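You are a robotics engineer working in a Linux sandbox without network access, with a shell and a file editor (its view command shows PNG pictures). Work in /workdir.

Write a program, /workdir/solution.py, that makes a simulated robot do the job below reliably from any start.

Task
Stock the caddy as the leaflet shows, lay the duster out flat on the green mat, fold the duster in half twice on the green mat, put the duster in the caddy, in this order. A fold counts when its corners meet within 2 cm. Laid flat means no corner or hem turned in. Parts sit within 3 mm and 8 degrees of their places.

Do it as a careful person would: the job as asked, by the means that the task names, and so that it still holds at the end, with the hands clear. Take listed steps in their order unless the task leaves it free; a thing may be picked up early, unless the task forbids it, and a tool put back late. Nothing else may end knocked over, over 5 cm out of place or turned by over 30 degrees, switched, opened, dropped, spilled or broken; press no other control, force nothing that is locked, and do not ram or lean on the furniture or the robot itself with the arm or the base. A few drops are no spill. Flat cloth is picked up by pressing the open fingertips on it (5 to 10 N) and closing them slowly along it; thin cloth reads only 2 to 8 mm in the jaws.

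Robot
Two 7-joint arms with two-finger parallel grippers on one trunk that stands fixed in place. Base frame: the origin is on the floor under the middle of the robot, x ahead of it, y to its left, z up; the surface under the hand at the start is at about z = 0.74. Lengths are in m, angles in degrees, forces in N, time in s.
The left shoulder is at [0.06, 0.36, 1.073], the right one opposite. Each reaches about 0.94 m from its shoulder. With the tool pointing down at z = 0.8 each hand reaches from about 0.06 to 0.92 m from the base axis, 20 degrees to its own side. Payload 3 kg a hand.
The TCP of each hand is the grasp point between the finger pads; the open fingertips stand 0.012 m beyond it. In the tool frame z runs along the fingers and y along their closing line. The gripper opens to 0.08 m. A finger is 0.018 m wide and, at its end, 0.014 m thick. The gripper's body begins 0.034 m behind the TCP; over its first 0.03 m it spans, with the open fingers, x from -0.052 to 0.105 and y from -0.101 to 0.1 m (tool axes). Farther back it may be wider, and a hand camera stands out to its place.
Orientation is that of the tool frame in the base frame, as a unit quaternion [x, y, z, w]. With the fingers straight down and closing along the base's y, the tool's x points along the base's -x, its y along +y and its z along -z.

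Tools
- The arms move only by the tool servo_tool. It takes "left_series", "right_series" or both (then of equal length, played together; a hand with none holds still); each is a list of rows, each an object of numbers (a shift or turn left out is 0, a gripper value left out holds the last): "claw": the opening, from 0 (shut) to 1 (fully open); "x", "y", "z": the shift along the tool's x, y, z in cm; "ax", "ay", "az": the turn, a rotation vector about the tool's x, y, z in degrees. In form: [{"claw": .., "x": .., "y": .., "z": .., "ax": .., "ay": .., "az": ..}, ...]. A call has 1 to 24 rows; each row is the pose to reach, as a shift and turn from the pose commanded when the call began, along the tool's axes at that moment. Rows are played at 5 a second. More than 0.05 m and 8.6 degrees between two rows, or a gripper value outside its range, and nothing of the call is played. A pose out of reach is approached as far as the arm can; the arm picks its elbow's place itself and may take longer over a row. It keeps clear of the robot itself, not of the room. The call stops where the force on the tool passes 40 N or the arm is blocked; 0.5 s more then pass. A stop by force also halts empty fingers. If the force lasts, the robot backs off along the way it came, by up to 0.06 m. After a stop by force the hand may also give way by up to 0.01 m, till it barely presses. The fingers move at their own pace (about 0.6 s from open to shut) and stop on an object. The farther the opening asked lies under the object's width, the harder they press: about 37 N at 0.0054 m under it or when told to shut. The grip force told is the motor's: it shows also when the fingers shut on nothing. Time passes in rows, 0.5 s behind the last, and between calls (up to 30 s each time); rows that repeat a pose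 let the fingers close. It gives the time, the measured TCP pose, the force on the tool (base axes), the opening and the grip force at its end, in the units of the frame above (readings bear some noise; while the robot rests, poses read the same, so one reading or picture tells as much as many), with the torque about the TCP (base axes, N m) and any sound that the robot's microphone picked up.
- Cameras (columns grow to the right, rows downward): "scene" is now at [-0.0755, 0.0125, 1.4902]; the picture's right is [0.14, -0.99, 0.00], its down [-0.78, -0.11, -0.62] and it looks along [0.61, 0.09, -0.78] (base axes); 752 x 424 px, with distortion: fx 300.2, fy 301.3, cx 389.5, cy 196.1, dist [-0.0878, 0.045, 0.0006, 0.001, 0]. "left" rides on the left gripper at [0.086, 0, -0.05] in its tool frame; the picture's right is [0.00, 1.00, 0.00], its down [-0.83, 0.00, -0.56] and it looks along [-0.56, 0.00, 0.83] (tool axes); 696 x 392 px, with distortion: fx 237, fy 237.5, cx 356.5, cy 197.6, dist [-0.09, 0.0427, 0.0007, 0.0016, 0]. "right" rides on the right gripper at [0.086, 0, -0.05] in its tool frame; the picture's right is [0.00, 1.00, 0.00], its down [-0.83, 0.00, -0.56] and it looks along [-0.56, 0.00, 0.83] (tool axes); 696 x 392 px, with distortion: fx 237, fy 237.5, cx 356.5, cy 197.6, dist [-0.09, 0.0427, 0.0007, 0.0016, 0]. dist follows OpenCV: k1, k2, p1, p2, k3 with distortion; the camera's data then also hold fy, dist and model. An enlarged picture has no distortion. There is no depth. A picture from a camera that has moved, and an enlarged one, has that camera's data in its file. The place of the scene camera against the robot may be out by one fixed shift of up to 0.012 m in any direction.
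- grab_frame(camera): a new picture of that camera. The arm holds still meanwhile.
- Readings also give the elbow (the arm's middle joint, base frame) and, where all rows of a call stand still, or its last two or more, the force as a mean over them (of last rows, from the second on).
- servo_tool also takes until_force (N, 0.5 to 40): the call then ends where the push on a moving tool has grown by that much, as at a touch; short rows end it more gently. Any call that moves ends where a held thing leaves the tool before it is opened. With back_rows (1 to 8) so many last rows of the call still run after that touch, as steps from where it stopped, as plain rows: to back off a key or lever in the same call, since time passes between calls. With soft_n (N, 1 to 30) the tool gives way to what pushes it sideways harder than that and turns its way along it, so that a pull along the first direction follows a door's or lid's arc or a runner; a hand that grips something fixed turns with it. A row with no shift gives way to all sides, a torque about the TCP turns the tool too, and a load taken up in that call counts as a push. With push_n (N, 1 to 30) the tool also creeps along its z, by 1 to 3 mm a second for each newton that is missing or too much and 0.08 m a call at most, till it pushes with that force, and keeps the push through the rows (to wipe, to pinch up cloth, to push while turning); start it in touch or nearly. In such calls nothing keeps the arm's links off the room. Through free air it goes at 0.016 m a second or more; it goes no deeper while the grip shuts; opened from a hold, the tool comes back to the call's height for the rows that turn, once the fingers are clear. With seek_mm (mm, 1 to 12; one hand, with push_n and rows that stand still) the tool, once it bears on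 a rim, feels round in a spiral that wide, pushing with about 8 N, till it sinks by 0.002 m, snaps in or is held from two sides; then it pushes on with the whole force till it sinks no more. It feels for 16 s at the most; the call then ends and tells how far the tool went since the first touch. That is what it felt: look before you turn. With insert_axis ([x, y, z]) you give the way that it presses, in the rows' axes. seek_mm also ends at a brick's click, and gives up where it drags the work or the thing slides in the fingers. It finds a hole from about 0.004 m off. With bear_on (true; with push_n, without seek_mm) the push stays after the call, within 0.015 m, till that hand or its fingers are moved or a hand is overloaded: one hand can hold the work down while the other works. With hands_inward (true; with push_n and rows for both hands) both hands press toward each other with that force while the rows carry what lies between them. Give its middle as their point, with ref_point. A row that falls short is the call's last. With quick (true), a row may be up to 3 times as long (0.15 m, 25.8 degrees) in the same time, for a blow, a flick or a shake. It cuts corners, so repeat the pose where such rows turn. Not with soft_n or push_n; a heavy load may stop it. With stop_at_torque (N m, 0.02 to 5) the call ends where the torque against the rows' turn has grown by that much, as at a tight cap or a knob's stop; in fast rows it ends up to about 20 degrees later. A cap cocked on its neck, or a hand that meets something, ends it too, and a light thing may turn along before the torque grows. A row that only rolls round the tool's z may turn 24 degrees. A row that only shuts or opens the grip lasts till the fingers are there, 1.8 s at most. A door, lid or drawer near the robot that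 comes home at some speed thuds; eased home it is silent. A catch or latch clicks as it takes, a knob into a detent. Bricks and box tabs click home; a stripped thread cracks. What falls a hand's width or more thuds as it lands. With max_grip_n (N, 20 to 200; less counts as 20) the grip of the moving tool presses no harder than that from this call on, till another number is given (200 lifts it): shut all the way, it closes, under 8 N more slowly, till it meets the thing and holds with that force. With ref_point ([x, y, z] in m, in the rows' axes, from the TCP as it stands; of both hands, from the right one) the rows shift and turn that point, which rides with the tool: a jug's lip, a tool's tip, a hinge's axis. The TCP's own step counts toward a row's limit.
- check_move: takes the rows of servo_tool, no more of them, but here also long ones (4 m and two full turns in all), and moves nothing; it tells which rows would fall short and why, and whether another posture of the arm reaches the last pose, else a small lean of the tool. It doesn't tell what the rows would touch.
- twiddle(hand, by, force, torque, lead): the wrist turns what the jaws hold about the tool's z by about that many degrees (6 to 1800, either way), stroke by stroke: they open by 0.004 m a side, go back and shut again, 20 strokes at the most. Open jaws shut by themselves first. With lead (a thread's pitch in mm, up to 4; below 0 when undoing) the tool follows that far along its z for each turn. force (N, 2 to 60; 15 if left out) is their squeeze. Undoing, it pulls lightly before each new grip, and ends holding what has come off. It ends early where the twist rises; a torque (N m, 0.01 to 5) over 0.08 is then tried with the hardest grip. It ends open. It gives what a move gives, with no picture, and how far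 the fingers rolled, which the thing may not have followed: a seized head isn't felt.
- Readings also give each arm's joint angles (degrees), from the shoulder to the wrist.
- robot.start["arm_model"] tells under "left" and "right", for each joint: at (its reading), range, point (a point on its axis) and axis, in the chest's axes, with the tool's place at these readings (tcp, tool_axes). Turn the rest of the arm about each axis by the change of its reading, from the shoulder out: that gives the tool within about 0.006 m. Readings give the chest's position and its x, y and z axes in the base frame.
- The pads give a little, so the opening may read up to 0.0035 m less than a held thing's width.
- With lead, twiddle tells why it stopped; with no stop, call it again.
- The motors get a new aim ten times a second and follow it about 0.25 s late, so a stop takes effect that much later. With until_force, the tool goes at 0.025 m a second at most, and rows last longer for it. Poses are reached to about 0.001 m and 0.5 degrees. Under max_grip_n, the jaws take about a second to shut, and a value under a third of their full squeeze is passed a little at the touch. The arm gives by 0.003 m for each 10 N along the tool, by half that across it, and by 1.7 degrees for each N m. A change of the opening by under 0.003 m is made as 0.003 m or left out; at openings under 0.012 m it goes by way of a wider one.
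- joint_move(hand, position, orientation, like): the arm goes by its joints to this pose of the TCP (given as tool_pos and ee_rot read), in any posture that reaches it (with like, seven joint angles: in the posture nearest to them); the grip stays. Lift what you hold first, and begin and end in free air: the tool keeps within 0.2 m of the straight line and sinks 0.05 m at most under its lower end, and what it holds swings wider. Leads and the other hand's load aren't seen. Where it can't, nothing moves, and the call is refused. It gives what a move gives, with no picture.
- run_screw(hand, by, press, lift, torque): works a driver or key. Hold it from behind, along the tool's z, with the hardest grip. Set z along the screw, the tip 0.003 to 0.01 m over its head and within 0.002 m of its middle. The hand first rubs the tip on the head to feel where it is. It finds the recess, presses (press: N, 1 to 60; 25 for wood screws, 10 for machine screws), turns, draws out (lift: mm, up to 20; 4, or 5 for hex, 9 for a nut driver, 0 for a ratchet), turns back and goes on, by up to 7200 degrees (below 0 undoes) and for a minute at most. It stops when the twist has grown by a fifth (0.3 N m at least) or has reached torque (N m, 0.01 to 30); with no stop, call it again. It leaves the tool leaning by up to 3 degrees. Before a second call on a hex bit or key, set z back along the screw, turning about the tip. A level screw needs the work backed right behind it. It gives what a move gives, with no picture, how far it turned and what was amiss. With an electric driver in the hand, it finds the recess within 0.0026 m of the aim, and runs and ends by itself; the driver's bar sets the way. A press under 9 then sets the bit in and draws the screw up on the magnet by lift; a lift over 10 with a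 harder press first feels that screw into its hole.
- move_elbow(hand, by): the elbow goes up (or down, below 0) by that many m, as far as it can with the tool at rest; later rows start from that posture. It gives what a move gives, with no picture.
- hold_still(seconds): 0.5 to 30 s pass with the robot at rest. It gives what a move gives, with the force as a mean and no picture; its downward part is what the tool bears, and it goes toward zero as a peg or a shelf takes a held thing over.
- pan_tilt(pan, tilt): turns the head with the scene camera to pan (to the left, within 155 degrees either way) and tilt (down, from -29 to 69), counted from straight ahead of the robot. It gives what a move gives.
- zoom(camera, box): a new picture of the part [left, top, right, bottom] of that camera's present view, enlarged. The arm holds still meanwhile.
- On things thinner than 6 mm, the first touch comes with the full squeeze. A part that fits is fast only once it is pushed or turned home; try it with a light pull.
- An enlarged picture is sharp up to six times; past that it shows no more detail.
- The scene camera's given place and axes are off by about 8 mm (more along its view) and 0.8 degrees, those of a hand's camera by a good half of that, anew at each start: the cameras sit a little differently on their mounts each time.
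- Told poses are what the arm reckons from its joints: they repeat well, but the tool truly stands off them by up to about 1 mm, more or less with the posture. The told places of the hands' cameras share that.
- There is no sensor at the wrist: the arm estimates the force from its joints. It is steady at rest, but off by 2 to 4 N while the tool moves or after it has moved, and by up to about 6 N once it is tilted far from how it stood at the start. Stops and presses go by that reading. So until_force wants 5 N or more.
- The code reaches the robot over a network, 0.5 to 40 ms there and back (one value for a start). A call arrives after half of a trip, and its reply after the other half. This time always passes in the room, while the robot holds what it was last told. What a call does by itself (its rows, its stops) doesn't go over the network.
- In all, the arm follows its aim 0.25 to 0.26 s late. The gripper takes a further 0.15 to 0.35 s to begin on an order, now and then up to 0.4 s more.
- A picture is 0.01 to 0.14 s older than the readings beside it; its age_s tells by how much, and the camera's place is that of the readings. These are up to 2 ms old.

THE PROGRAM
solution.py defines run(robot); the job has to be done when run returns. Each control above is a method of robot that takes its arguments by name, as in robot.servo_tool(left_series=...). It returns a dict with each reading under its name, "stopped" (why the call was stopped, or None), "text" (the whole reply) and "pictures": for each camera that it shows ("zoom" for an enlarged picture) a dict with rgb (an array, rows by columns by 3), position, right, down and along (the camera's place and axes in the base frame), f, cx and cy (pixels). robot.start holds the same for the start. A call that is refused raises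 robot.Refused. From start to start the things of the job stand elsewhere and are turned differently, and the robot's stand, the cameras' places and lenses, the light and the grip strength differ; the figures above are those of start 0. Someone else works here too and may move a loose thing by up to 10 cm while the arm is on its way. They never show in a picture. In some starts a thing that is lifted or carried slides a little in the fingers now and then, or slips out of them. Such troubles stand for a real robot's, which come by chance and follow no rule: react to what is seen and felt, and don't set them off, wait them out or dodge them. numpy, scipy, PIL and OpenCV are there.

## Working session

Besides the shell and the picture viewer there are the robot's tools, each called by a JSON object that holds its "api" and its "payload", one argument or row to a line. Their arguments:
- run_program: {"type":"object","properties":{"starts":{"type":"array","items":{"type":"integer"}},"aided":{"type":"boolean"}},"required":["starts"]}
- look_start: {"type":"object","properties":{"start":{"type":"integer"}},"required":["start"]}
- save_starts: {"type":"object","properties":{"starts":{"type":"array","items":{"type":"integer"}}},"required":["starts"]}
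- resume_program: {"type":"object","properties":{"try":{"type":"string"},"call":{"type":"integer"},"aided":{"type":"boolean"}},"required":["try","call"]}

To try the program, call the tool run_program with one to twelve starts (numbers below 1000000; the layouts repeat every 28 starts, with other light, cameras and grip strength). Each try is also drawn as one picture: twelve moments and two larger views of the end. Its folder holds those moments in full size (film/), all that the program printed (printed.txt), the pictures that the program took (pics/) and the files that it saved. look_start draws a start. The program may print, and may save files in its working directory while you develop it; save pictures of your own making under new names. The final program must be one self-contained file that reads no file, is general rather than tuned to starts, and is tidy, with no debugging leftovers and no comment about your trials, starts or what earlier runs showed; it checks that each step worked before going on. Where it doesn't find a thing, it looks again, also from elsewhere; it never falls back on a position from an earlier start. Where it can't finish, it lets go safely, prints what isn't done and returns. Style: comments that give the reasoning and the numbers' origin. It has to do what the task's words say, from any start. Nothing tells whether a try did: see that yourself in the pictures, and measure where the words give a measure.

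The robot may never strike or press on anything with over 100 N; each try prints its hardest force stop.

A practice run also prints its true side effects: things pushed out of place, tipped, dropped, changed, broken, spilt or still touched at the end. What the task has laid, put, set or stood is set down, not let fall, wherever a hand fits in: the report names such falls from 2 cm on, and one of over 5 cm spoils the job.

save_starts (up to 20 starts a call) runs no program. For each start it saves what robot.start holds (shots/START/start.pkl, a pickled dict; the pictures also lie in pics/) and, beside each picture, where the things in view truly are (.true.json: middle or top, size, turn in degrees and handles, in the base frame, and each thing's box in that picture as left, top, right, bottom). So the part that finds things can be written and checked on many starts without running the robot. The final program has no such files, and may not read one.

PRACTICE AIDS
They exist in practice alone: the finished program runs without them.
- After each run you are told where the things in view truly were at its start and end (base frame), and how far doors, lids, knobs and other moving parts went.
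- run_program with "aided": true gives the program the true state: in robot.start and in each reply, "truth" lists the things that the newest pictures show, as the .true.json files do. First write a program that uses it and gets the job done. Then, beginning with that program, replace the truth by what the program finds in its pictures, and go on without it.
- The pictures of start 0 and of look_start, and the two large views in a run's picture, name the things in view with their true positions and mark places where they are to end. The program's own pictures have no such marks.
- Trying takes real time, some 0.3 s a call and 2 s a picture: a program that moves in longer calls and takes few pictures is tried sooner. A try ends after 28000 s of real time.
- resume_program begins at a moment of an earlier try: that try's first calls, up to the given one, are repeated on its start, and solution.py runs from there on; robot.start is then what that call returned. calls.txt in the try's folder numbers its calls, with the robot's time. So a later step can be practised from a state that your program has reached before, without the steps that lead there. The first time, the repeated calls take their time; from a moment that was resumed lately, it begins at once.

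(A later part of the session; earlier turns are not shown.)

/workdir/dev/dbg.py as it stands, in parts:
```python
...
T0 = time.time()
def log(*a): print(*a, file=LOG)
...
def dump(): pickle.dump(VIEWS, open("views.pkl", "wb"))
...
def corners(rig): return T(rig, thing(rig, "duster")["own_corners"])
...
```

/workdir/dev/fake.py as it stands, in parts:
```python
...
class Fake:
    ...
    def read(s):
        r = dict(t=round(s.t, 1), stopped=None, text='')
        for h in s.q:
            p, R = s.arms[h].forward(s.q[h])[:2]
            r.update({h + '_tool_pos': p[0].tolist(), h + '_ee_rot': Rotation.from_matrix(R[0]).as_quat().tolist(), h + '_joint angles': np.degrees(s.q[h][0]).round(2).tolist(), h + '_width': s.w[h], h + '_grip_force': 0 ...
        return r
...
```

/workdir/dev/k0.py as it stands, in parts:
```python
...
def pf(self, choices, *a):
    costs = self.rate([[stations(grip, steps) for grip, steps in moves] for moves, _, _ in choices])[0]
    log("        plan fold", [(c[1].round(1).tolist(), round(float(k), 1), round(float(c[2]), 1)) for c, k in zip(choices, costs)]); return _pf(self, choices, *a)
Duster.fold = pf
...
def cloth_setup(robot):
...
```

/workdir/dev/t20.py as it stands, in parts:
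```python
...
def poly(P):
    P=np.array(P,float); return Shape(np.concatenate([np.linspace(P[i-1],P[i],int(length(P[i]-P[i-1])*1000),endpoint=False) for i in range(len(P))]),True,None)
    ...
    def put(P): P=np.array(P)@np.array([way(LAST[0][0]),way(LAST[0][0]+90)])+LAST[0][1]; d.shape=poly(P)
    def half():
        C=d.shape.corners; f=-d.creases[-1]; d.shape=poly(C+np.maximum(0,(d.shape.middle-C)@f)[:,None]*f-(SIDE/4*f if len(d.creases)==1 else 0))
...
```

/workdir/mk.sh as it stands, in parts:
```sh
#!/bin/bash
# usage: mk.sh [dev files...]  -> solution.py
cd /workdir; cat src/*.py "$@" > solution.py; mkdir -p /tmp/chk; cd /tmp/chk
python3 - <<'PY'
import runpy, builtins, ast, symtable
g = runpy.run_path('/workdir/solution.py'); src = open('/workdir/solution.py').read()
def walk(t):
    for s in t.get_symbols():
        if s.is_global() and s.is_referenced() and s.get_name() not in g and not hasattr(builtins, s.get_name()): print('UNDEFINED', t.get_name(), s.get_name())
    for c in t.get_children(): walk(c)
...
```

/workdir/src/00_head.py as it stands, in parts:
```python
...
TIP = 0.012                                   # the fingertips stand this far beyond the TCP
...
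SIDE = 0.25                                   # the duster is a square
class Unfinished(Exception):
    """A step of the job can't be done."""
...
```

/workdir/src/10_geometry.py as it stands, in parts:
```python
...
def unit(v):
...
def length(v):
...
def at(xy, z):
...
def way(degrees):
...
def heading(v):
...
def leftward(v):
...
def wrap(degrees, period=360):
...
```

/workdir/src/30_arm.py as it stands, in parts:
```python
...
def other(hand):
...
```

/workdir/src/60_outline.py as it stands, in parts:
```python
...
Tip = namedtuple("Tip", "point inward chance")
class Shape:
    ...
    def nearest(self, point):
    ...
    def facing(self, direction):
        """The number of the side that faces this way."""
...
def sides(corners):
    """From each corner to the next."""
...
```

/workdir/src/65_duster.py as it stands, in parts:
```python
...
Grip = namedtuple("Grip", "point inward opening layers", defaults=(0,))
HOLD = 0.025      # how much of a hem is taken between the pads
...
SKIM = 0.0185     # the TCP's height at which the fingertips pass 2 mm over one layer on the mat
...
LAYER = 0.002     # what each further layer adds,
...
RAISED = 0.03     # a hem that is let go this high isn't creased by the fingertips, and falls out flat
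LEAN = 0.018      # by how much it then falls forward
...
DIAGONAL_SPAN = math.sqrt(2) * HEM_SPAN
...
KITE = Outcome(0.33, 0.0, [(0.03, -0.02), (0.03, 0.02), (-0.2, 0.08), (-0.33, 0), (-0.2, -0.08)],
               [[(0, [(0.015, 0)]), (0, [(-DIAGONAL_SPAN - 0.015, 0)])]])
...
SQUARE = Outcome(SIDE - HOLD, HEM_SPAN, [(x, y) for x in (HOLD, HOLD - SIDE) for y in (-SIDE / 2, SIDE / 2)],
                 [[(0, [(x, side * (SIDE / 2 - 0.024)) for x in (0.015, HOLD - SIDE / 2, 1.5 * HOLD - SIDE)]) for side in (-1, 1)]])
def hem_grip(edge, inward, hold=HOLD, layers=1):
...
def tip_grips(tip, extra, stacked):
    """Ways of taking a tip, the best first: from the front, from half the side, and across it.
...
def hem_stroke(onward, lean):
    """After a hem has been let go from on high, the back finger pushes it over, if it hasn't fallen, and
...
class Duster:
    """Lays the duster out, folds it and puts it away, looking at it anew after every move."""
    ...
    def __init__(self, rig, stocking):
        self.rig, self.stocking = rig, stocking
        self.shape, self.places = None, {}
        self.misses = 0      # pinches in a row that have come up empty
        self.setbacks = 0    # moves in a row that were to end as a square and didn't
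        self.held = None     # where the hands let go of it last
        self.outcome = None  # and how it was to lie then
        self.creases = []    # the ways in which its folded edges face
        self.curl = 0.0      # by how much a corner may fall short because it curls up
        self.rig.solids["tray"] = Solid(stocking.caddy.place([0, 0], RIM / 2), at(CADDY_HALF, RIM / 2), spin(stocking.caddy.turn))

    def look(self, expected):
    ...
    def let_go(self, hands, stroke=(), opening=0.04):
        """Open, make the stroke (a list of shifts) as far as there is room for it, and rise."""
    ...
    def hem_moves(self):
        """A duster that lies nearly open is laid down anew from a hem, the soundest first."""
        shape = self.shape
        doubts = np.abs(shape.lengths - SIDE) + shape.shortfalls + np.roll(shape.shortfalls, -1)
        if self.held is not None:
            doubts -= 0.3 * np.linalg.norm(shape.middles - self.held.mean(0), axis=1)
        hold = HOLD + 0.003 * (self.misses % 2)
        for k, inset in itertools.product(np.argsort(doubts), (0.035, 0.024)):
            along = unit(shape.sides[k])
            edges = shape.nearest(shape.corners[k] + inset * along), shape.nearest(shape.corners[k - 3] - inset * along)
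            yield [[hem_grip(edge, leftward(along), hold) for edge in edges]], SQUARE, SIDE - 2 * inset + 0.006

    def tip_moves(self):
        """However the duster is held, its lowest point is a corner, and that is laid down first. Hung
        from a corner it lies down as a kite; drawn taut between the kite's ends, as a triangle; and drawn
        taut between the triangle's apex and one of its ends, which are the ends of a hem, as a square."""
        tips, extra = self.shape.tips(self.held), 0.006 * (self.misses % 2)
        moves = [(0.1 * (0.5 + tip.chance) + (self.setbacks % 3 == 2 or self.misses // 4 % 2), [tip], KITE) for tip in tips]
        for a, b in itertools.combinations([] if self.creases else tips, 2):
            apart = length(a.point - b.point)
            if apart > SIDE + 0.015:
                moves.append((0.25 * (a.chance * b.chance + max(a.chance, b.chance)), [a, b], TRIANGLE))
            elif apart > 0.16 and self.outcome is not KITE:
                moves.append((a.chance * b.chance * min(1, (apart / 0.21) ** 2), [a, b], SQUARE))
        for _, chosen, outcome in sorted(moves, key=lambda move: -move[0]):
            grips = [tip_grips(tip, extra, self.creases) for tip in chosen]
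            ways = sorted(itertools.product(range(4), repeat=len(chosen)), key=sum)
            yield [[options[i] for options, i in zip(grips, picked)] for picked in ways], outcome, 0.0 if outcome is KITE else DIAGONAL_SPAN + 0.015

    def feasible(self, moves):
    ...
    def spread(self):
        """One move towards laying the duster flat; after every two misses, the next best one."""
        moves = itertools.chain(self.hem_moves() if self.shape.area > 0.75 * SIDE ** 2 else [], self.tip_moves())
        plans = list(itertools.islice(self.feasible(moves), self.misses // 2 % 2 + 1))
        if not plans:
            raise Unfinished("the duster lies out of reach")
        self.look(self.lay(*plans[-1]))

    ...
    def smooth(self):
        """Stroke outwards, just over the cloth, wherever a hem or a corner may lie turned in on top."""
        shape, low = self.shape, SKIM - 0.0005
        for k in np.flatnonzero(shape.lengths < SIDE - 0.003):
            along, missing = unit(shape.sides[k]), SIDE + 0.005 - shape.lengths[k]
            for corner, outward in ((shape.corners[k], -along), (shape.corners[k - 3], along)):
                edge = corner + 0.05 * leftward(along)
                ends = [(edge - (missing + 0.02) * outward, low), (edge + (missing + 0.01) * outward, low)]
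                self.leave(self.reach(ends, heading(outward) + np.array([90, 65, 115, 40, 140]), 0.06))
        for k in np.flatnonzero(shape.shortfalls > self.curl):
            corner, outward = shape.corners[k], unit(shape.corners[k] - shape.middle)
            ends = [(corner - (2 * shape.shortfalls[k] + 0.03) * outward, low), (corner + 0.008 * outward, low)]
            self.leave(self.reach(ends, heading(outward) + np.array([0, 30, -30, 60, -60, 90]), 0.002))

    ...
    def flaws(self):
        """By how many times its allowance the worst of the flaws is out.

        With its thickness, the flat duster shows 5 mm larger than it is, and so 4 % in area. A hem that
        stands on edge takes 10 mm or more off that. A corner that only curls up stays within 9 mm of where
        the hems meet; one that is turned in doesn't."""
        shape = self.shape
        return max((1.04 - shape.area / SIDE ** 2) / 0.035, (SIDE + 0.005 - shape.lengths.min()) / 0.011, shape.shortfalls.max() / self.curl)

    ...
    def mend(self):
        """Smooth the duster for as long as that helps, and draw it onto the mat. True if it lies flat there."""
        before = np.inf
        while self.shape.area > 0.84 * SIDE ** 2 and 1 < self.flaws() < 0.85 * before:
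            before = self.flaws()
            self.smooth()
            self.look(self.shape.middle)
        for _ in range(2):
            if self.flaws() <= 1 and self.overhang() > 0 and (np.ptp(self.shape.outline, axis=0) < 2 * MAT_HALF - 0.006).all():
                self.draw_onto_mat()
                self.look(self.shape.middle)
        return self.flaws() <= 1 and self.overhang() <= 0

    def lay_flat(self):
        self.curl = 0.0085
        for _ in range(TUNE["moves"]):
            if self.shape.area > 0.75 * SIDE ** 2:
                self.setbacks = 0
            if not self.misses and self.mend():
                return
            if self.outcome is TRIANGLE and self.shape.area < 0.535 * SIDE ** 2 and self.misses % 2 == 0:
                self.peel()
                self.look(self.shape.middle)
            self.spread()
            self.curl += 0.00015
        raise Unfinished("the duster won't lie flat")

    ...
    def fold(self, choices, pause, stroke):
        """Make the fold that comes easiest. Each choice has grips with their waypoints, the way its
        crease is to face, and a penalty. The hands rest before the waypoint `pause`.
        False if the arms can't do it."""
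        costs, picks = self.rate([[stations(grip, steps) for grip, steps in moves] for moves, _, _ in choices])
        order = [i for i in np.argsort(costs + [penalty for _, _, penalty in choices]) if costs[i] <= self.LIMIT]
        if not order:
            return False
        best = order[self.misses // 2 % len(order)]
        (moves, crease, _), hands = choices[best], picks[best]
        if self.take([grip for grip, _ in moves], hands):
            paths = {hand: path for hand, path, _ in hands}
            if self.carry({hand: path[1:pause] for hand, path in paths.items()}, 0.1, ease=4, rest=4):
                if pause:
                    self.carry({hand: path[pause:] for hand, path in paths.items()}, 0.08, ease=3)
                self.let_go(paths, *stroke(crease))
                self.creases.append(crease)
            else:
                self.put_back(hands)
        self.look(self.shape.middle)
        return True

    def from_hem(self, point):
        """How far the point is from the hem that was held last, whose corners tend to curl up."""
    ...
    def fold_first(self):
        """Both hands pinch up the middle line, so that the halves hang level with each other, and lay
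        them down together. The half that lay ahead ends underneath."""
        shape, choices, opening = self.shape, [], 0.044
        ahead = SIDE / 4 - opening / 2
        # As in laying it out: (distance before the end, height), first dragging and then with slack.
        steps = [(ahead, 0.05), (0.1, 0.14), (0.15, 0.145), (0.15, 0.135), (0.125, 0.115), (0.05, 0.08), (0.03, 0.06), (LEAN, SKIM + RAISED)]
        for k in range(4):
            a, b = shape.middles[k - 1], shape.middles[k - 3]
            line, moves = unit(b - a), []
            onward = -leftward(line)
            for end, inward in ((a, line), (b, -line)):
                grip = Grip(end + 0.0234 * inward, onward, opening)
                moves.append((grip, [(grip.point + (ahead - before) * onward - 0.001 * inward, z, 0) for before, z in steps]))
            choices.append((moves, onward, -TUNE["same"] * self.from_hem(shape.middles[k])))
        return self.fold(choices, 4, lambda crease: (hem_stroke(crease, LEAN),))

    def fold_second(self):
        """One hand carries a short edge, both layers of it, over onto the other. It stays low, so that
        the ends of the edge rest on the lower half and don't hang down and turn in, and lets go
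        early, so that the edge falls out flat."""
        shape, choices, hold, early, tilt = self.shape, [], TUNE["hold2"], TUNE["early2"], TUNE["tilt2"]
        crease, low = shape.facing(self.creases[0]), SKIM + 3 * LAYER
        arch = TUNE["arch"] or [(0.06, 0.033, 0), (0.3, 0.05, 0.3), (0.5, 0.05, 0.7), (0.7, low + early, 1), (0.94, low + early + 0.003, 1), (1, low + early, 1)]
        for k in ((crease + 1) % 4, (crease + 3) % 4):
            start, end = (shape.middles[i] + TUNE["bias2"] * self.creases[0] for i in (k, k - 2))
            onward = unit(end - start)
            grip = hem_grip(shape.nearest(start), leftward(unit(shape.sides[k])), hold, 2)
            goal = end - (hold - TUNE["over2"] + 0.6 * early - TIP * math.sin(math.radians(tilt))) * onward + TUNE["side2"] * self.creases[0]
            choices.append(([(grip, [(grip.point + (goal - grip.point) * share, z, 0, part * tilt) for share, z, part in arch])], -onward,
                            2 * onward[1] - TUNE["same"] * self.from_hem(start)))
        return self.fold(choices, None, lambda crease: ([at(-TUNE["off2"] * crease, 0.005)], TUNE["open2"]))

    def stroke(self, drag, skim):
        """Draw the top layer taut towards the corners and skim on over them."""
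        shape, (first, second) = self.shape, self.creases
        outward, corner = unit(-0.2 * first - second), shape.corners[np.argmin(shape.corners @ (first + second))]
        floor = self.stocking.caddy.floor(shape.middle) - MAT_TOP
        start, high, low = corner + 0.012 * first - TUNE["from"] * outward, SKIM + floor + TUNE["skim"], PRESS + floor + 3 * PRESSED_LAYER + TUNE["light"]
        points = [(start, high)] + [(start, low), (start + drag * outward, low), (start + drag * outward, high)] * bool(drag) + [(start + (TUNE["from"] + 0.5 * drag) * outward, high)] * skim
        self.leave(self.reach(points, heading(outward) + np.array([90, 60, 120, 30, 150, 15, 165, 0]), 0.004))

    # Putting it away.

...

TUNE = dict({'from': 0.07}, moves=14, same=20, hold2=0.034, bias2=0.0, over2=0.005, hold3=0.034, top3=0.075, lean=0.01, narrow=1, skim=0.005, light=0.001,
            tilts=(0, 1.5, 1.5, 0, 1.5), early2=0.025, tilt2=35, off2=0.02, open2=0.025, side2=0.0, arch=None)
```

```bash
cd /workdir && cp -r src src_bak_078 && python3 - <<'EOF'
import re
p='src/65_duster.py'; s=open(p).read()
def rep(a,b,n=1):
    global s
    assert s.count(a)>=1, a
    s=s.replace(a,b)
rep('''        self.curl = 0.0      # by how much a corner may fall short because it curls up
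''','''        self.rounds = 0      # moves in a row that have begun from a duster lying nearly open
''')
rep('''        hold = HOLD + 0.003 * (self.misses % 2)
        for k, inset''','''        if self.rounds % 3 == 0:
            # A pleat close to a corner stays in unless the hem is drawn taut from its very ends.
            tips = [Tip(shape.nearest(corner), unit(shape.middle - corner), 1) for corner in shape.corners]
            for k in np.argsort(shape.lengths):
                yield self.by_tips([tips[k], tips[k - 3]], SQUARE)
        hold = HOLD + 0.003 * (self.misses % 2)
        for k, inset''')
rep('''        tips, extra = self.shape.tips(self.held), 0.006 * (self.misses % 2)
''','''        tips = self.shape.tips(self.held)
''')
rep('''        for _, chosen, outcome in sorted(moves, key=lambda move: -move[0]):
            grips = [tip_grips(tip, extra, self.creases) for tip in chosen]
            ways = sorted(itertools.product(range(4), repeat=len(chosen)), key=sum)
            yield [[options[i] for options, i in zip(grips, picked)] for picked in ways], outcome, 0.0 if outcome is KITE else DIAGONAL_SPAN + 0.015
''','''        return (self.by_tips(chosen, outcome) for _, chosen, outcome in sorted(moves, key=lambda move: -move[0]))

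    def by_tips(self, tips, outcome):
        """A move: the ways of gripping these tips, the outcome, and how far the hands may draw apart."""
        grips = [tip_grips(tip, 0.006 * (self.misses % 2), self.creases) for tip in tips]
        ways = sorted(itertools.product(range(4), repeat=len(tips)), key=sum)
        return [[options[i] for options, i in zip(grips, picked)] for picked in ways], outcome, 0.0 if outcome is KITE else DIAGONAL_SPAN + 0.015
''')
rep('''        moves = itertools.chain(self.hem_moves() if self.shape.area > 0.75 * SIDE ** 2 else [], self.tip_moves())
''','''        self.rounds = self.rounds + 1 if self.shape.area > 0.75 * SIDE ** 2 else 0
        moves = itertools.chain(self.hem_moves() if self.rounds else [], self.tip_moves())
''')
rep("shape.shortfalls > self.curl","shape.shortfalls > 0.0085")
rep('''        return max((1.04 - shape.area / SIDE ** 2) / 0.035, (SIDE + 0.005 - shape.lengths.min()) / 0.011, shape.shortfalls.max() / self.curl)''',
'''        return max((1.04 - shape.area / SIDE ** 2) / 0.037, (SIDE + 0.005 - shape.lengths.min()) / 0.012, shape.shortfalls.max() / 0.0105)''')
rep("and 1 < self.flaws() < 0.85 * before:","and 0.82 < self.flaws() < 0.85 * before:")
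rep('''        self.curl = 0.0085
''','')
rep('''            self.curl += 0.00015
''','')
rep('''        """Make the fold that comes easiest. Each choice has grips with their waypoints, the way its
        crease is to face, and a penalty. The hands rest before the waypoint `pause`.
        False if the arms can't do it."""
''','''        """Make the fold that comes easiest. Each choice has grips with their waypoints, the ways the
        creases will face, and a penalty. The hands rest before the waypoint `pause`.
        False if the arms can't do it."""
''')
rep("(moves, crease, _), hands = choices[best]","(moves, creases, _), hands = choices[best]")
rep('''                self.let_go(paths, *stroke(crease))
                self.creases.append(crease)
''','''                self.let_go(paths, *stroke(creases[-1]))
                self.creases = creases
''')
i=s.index("        shape, choices, opening = self.shape, [], 0.044"); j=s.index("    def stroke(self, drag, skim):")
s=s[:i]+'''        shape, choices, opening = self.shape, [], 0.044
        for k, ahead, back in itertools.product(range(4), (0.04, 0.075), (0.19, 0.15)):
            # As in laying it out: (distance before the end, height), first dragging and then with slack.
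            steps = [(ahead, 0.05), (0.1, 0.14), (back, 0.145), (back, 0.135), (back - 0.02, 0.118), (0.07, 0.095), (0.045, 0.075), (0.03, 0.06), (LEAN, SKIM + RAISED)]
            a, b = shape.middles[k - 1], shape.middles[k - 3]
            line, moves = unit(b - a), []
            onward = -leftward(line)
            for end, inward in ((a, line), (b, -line)):
                grip = Grip(end + 0.0234 * inward, onward, opening)
                moves.append((grip, [(grip.point + (ahead - before) * onward - 0.001 * inward, z, 0) for before, z in steps]))
            if np.abs(shape.middle @ onward + ahead + opening / 2) < 0.15:
                choices.append((moves, [onward], 40 * (0.19 - back) + 10 * ahead - TUNE["same"] * self.from_hem(shape.middles[k])))
        return self.fold(choices, 4, lambda crease: (hem_stroke(crease, LEAN),))

    def fold_second(self):
        """One hand carries a short edge, both layers of it, over onto the other. It stays low, so that
        the ends of the edge rest on the lower half and don't hang down and turn in, and lets go
        early, so that the edge falls out flat."""
        shape, choices, hold, early = self.shape, [], TUNE["hold2"], TUNE["early2"]
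        crease, low = shape.facing(self.creases[0]), SKIM + 3 * LAYER
        arch = TUNE["arch"] or [(0.06, 0.033, 0), (0.3, 0.05, 0.3), (0.5, 0.05, 0.7), (0.7, low + early, 1), (0.94, low + early + 0.003, 1), (1, low + early, 1)]
        for k, tilt in itertools.product(((crease + 1) % 4, (crease + 3) % 4), (35, 20, 0)):
            start, end = (shape.middles[i] + TUNE["bias2"] * self.creases[0] for i in (k, k - 2))
            onward = unit(end - start)
            grip = hem_grip(shape.nearest(start), leftward(unit(shape.sides[k])), hold, 2)
            goal = end - (hold - TUNE["over2"] + 0.6 * early - TIP * math.sin(math.radians(tilt))) * onward + TUNE["side2"] * self.creases[0]
            choices.append(([(grip, [(grip.point + (goal - grip.point) * share, z, 0, part * tilt) for share, z, part in arch])], [self.creases[0], -onward],
                            2 * onward[1] - TUNE["same"] * self.from_hem(start) + 0.25 * (35 - tilt)))
        return self.fold(choices, None, lambda crease: ([at(-TUNE["off2"] * crease, 0.005)], TUNE["open2"]))

    def turn_over(self):
        """The edge that was carried curls up. Turned over, the duster presses it flat by its weight."""
        shape, choices, hold = self.shape, [], TUNE["hold3"]
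        k = shape.facing(self.creases[1])
        grip = hem_grip(shape.nearest(shape.middles[k]), leftward(unit(shape.sides[k])), hold, 4)
        way_down = [(0.17, 0.135), (0.17, 0.12), (0.15, 0.1), (0.08, 0.082), (0.045, 0.055), (0.015, 0.032), (0, SKIM + 3 * LAYER)]
        for direction, middle in itertools.product(range(0, 360, 30), ([0, 0], [-0.03, 0.03], [-0.03, -0.03])):
            onward, turn = way(direction), wrap(direction - heading(grip.inward))
            end = middle + (SIDE / 4 - hold) * onward
            steps = [(grip.point + 0.015 * grip.inward, 0.06, 0), (grip.point + 0.06 * grip.inward, 0.13, 0), (grip.point + 0.06 * grip.inward, 0.135, turn / 2)]
            steps += [(end - before * onward, z, turn) for before, z in way_down]
            choices.append(([(grip, steps)], [way(heading(self.creases[0]) + turn), onward], 0.005 * abs(turn) - onward[1] + 5 * length(middle)))
        return self.fold(choices, 5, lambda crease: ())

    def crimp(self):
        shape, (first, second) = self.shape, self.creases
        corner = shape.corners[np.argmin(shape.corners @ (first + second))]
        grip = hem_grip(shape.nearest(corner + 0.03 * first), second, 0.03, 4)
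        return self.fold([([(grip, [(grip.point - 0.004 * second, 0.03, 0)])], self.creases, 0)], None, lambda crease: ())

'''+s[j:]
rep("top3=0.075","top3=0.095")
open(p,'w').write(s)
EOF
cat > dev/k13.py <<'EOF'
import os
def variant():
    for i in range(1000):
        try: os.mkdir("/workdir/ctr/%d" % i); return i
        except FileExistsError: pass
def noted(name):
    f = getattr(Duster, name)
    def g(self, *a):
        log("        " + name, *a); return f(self, *a)
    setattr(Duster, name, g)
for name in ("smooth", "peel", "draw_onto_mat"): noted(name)
_reach = Duster.reach
def reach_(self, *a):
    r = _reach(self, *a)
    if r is None: log("        no reach")
    return r
Duster.reach = reach_
_spread = Duster.spread
def spread_(self):
    if self.rig.last["t"] > TUNE.get("cap", 750): raise Unfinished("time cap")
    return _spread(self)
Duster.spread = spread_
def stack(d, tag):
    K = corners(d.rig) * 1000; D = K[:, None] - K; u, v = d.creases; A = K[d.order]
    log("RESULT %s gap %d (%d) " % (tag, np.linalg.norm(D, axis=2).max(), np.linalg.norm(D[..., :2], axis=2).max()) + ' '.join('(%d,%d,z%d)' % ((a - A[0])[:2] @ u, (a - A[0])[:2] @ v, a[2]) for a in A), "area %.3f" % (d.shape.area / SIDE ** 2), (d.shape.lengths * 1000).round().astype(int).tolist(), (d.shape.shortfalls * 1000).round().astype(int).tolist())
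def op(d, name):
    if name == "skim": d.stroke(0, True); d.look(d.shape.middle)
    elif not getattr(d, name)() and name != "stow": log("        can't", name)
    stack(d, name)
HIGH = [(0.06,0.036,0),(0.2,0.065,0.3),(0.4,0.082,0.8),(0.6,0.078,1),(0.8,0.062,1),(1,0.05,1)]
MID = [(0.06,0.034,0),(0.25,0.058,0.3),(0.45,0.066,0.8),(0.65,0.062,1),(0.85,0.054,1),(1,0.05,1)]
def run(robot):
    try:
        lines = open("/workdir/dev/variants.txt").read().strip().split("\n"); V = variant() % len(lines); log("VARIANT", V, lines[V]); TUNE.update(eval("dict(%s)" % lines[V]))
        rig, s = cloth_setup(robot); d = Duster(rig, s); d.look([0.28, -0.02])
        d.lay_flat(); F = corners(rig)[:, :2]; F = F - F.mean(0)
        log("FLAT", rig.n)
        for n, f in enumerate((d.fold_first, d.fold_second)):
            for _ in range(3):
                if len(d.creases) == n: f()
            if len(d.creases) == n: raise Unfinished("no fold")
            log("FOLD%d" % (n + 1), rig.n, d.creases[-1])
        u, v = d.creases; d.order = np.argsort([(3 if p @ u > 0 else 2) if p @ v > 0 else (0 if p @ u > 0 else 1) for p in F]); log("ORDER", d.order.tolist())
        stack(d, "fold2")
        for name in TUNE["ops"].split(): op(d, name)
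    except Unfinished as e: log("UNFINISHED", e); print(e)
    finally: dump(); log("real %.0f" % (time.time() - T0))
EOF
sed -i 's/log("        plan fold", \[(c\[1\].round(1).tolist(), round(float(k), 1), round(float(c\[2\]), 1)) for c, k in zip(choices, costs)\])/log("        plan fold", [(int(i), choices[i][1][-1].round(1).tolist(), round(float(costs[i]), 1), round(float(choices[i][2]), 1)) for i in np.argsort(costs + [c[2] for c in choices])[:3]])/' dev/k0.py; grep -n "plan fold" dev/k0.py | cut -c1-200; cat dev/t20.py
```

```text
43:    log("        plan fold", [(int(i), choices[i][1][-1].round(1).tolist(), round(float(costs[i]), 1), round(float(choices[i][2]), 1)) for i in np.argsort(costs + [c[2] for c in choices])[:3]]); re
exec(open('/workdir/dev/t21.py').read().split("if __name__")[0])
LEAF={0:(.278,-2),2:(.236,-5),8:(.222,-3),7:(.264,-1),14:(.266,0),15:(.28,-3),23:(.262,-1),4:(.276,-1),22:(.236,-3),19:(.23,4),1:(.238,3),3:(.248,0)}
def poly(P):
    P=np.array(P,float); return Shape(np.concatenate([np.linspace(P[i-1],P[i],int(length(P[i]-P[i-1])*1000),endpoint=False) for i in range(len(P))]),True,None)
def setup2(n):
    F,rig,s=setup(n); x,t=LEAF[n]; axes=spin(t)@spin(20,[0,1,0])
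    rig.solids['leaflet']=Solid([x,0.29,0]+axes@[0.03,0,0.142],[0.03,0.24,0.145],axes); return F,rig,s
S.closeup=lambda *a: None; S.gaps=lambda *a: None
for n in map(int,sys.argv[1:]):
    F,rig,s=setup2(n); d=Duster(rig,s)
    d.look=lambda e: None; d.unmoved=lambda *a: True; d.has_cloth=lambda h: True
    _c=d.plan_lay; LAST=[None]; rig.n=0; os.chdir('/tmp')
    if hasattr(S,'LAST'): S.LAST.update(im=np.zeros((300,300,3),np.uint8),K=np.random.rand(4,3))
    def ch(g,o,sp):
        t=time.time(); r=_c(g,o,sp); LAST[0]=r[1] or LAST[0]
        print('   plan',o.hang,'cost %.1f'%r[0],r[1] and (r[1][0],r[1][2].round(3).tolist(),round(float(r[1][3]),1)),[(h,(path[0][0][:2]*1000).round().tolist(),round(heading(path[0][1][:,0])),(path[-1][0][:2]*1000).round().tolist()) for h,path,q in r[2] or []],'%.1fs'%(time.time()-t)); return r
    d.plan_lay=ch; print(n)
    _f=d.fold
    def pf(choices,*a):
        costs = d.rate([[stations(grip, steps) for grip, steps in moves] for moves, _, _ in choices])[0]
        print("   fold", [(c[1].round(1).tolist(), round(float(k), 1), round(float(c[2]), 1)) for c, k in zip(choices, costs)]); return _f(choices,*a)
    d.fold=pf
    def put(P): P=np.array(P)@np.array([way(LAST[0][0]),way(LAST[0][0]+90)])+LAST[0][1]; d.shape=poly(P)
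    def half():
        C=d.shape.corners; f=-d.creases[-1]; d.shape=poly(C+np.maximum(0,(d.shape.middle-C)@f)[:,None]*f-(SIDE/4*f if len(d.creases)==1 else 0))
    try:
        SQ=np.array(SQUARE.outline)[[0,1,3,2]]
        d.shape=poly([[.2,-.02],[.25,-.1],[.38,-.08],[.33,.04]]); d.spread()
        put([(0.023, 0), (-0.1,0.03),(-0.25, 0.07), (-0.325, 0), (-0.26, -0.06)]); d.spread()
        put([(0,-.175),(0,.175),(-.175,0)]); d.curl=.009; d.peel(); d.spread()
        put(SQ); _re=d.reach; d.reach=lambda *a:(lambda r:(print('   reach',r,end=''),r)[1])(_re(*a)); keep=d.shape; d.shape=poly((keep.corners-keep.middle)*0.95+keep.middle+[0.03,0.02]); d.smooth(); d.draw_onto_mat(); d.shape=keep; print('  sq',d.flaws()); d.fold_first()
        half(); d.fold_second(); half(); d.stroke(.02,True); _r=d.rate; d.rate=lambda *a:(lambda r:(print('   stow',r[0].round(1)),r)[1])(_r(*a)); d.stow(); d.shape=poly(np.array([[-1,-1],[1,-1],[1,1],[-1,1]])*.064+[-.03,.316]); d.stroke(.02,True); print('  t',F.t,F.short[:5])
    except (Unfinished,IndexError) as e: print(repr(e),F.short[-6:],rig.pose("right")[0],rig.pose("left")[0])
```

```bash
cd /workdir && python3 - <<'EOF'
p='src/65_duster.py'; s=open(p).read()
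a="            if np.abs(shape.middle @ onward + ahead + opening / 2) < 0.15:\n"
assert a in s
s=s.replace(a,"            if back - 0.17 < shape.middle @ onward + ahead < 0.125:\n")
open(p,'w').write(s)
p='dev/t20.py'; s=open(p).read()
s=s.replace('''print("   fold", [(c[1].round(1).tolist(), round(float(k), 1), round(float(c[2]), 1)) for c, k in zip(choices, costs)])''','''print("   fold", [(int(i), choices[i][1][-1].round(1).tolist(), round(float(costs[i]), 1), round(float(choices[i][2]), 1)) for i in np.argsort(costs + [c[2] for c in choices])[:3]])''')
s=s.replace("half(); d.stroke(.02,True); _r","half(); d.stroke(0,True); d.crimp(); d.turn_over(); d.shape=poly(np.array([[-1,-1],[1,-1],[1,1],[-1,1]])*.064@np.array(d.creases)); _r")
s=s.replace("print('  sq',d.flaws());","print('  sq',d.flaws()); d.rounds=2; d.spread(); put(SQ);")
open(p,'w').write(s)
EOF
cat > dev/variants.txt <<'EOF'
moves=20, hold2=0.026, bias2=-0.03, ops="skim turn_over crimp skim stow"
moves=20, hold2=0.026, bias2=-0.03, arch=MID, ops="skim crimp skim turn_over stow"
moves=20, hold2=0.028, bias2=-0.02, arch=HIGH, ops="skim turn_over stow"
EOF
./mk.sh && python3 dev/t20.py 7 23 2>&1 | cut -c1-220; rm -rf ctr/*; ./mk.sh dev/dbg.py dev/k0.py dev/k13.py
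```

```text
UNDEFINED top side
UNDEFINED top x
UNDEFINED top y
built 2069 lines; NO run
7
   plan 0.33 cost 0.0 (150, [0.0, 0.0], 0.0) [('right', [208.0, -22.0], -108, [-130.0, 75.0])] 2.2s
   plan 0.19 cost 0.0 (60, [0.0, -0.02], 0.8) [('left', [-142.0, 83.0], 63, [-89.0, 133.0]), ('right', [145.0, -84.0], -120, [177.0, -21.0])] 4.4s
   plan 0.225 cost 5.2 (168, [0.0, 0.009], 1.4) [('right', [-40.0, -89.0], 151, [-111.0, -79.0]), ('left', [187.0, -31.0], 85, [-65.0, 134.0])] 5.7s
   reach left   reach left   reach left   reach right   reach right   reach right   reach None   reach left   reach left  sq 1.0818512084358198
   plan 0.225 cost 2.3 (168, [0.0, 0.009], 1.4) [('right', [80.0, -133.0], 168, [-111.0, -79.0]), ('left', [142.0, 90.0], 78, [-65.0, 134.0])] 3.5s
   fold [(4, [1.0, -0.2], 0.1, -3.9), (6, [1.0, -0.2], 0.1, -3.5), (5, [1.0, -0.2], 0.1, -2.3)]
   fold [(0, [0.2, 1.0], 0.1, -5.0), (1, [0.2, 1.0], 0.1, -1.3), (4, [-0.2, -1.0], 1.0, 2.6)]
   reach left   fold [(0, [0.2, 1.0], 0.0, 0.0)]
   fold [(12, [-0.5, 0.9], 0.0, -0.2), (9, [0.0, 1.0], 0.0, -0.2), (6, [0.5, 0.9], 0.0, -0.1)]
   stow [0.8]
   stow [17.6 13.9 17.6 14.3  1.2  1.2  1.   1.1]
   reach left  t 457.99999999998636 [(361.6, 'right', 0.004), (365.2, 'right', 0.015), (365.4, 'right', 0.039)]
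23
   plan 0.33 cost 0.0 (225, [0.0, 0.0], 0.1) [('left', [208.0, -22.0], -108, [-106.0, -106.0])] 2.2s
   plan 0.19 cost 4.8 (45, [0.06, -0.04], 2.3) [('right', [-117.0, -116.0], -42, [231.0, -87.0]), ('left', [118.0, 118.0], 135, [13.0, 131.0])] 4.0s
   plan 0.225 cost 36.7 (180, [0.027, -0.036], 11.1) [('right', [4.0, -96.0], 136, [-63.0, -145.0]), ('left', [238.0, -99.0], 70, [-63.0, 73.0])] 5.6s
   plan 0.225 cost 2.3 (180, [0.027, -0.036], 11.1) [('right', [4.0, -96.0], -44, [-63.0, -145.0]), ('left', [1.0, 138.0], 24, [-63.0, 73.0])] 3.5s
   reach left   reach left   reach left   reach left   reach left   reach right   reach left   reach left   reach left  sq 1.0818512412799737
   plan 0.225 cost 4.9 (180, [0.027, -0.036], 11.1) [('left', [-81.0, 87.0], 0, [-63.0, 73.0]), ('right', [-92.0, -155.0], -45, [-63.0, -145.0])] 3.3s
   fold [(7, [1.0, -0.0], 0.5, -1.9), (12, [-1.0, 0.0], 0.0, 0.0), (11, [-1.0, 0.0], 0.0, 1.3)]
   fold [(0, [0.0, 1.0], 0.0, -5.1), (1, [0.0, 1.0], 0.0, -1.3), (3, [-0.0, -1.0], 0.0, -1.1)]
   reach left   fold [(0, [0.0, 1.0], 0.0, 0.0)]
   fold [(12, [-0.5, 0.9], 0.0, -0.1), (6, [0.5, 0.9], 0.0, -0.1), (9, [0.0, 1.0], 0.0, -0.1)]
   stow [0.8]
   stow [17.6 13.9 17.6 14.3  1.2  1.2  1.   1.1]
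   reach left  t 463.39999999998616 [(158.9, 'left', 0.005), (159.1, 'left', 0.016), (159.3, 'left', 0.025), (160.0, 'left', 0.009), (160.2, 'left', 0.027)]
UNDEFINED top side
UNDEFINED top x
UNDEFINED top y
built 2244 lines; run
```

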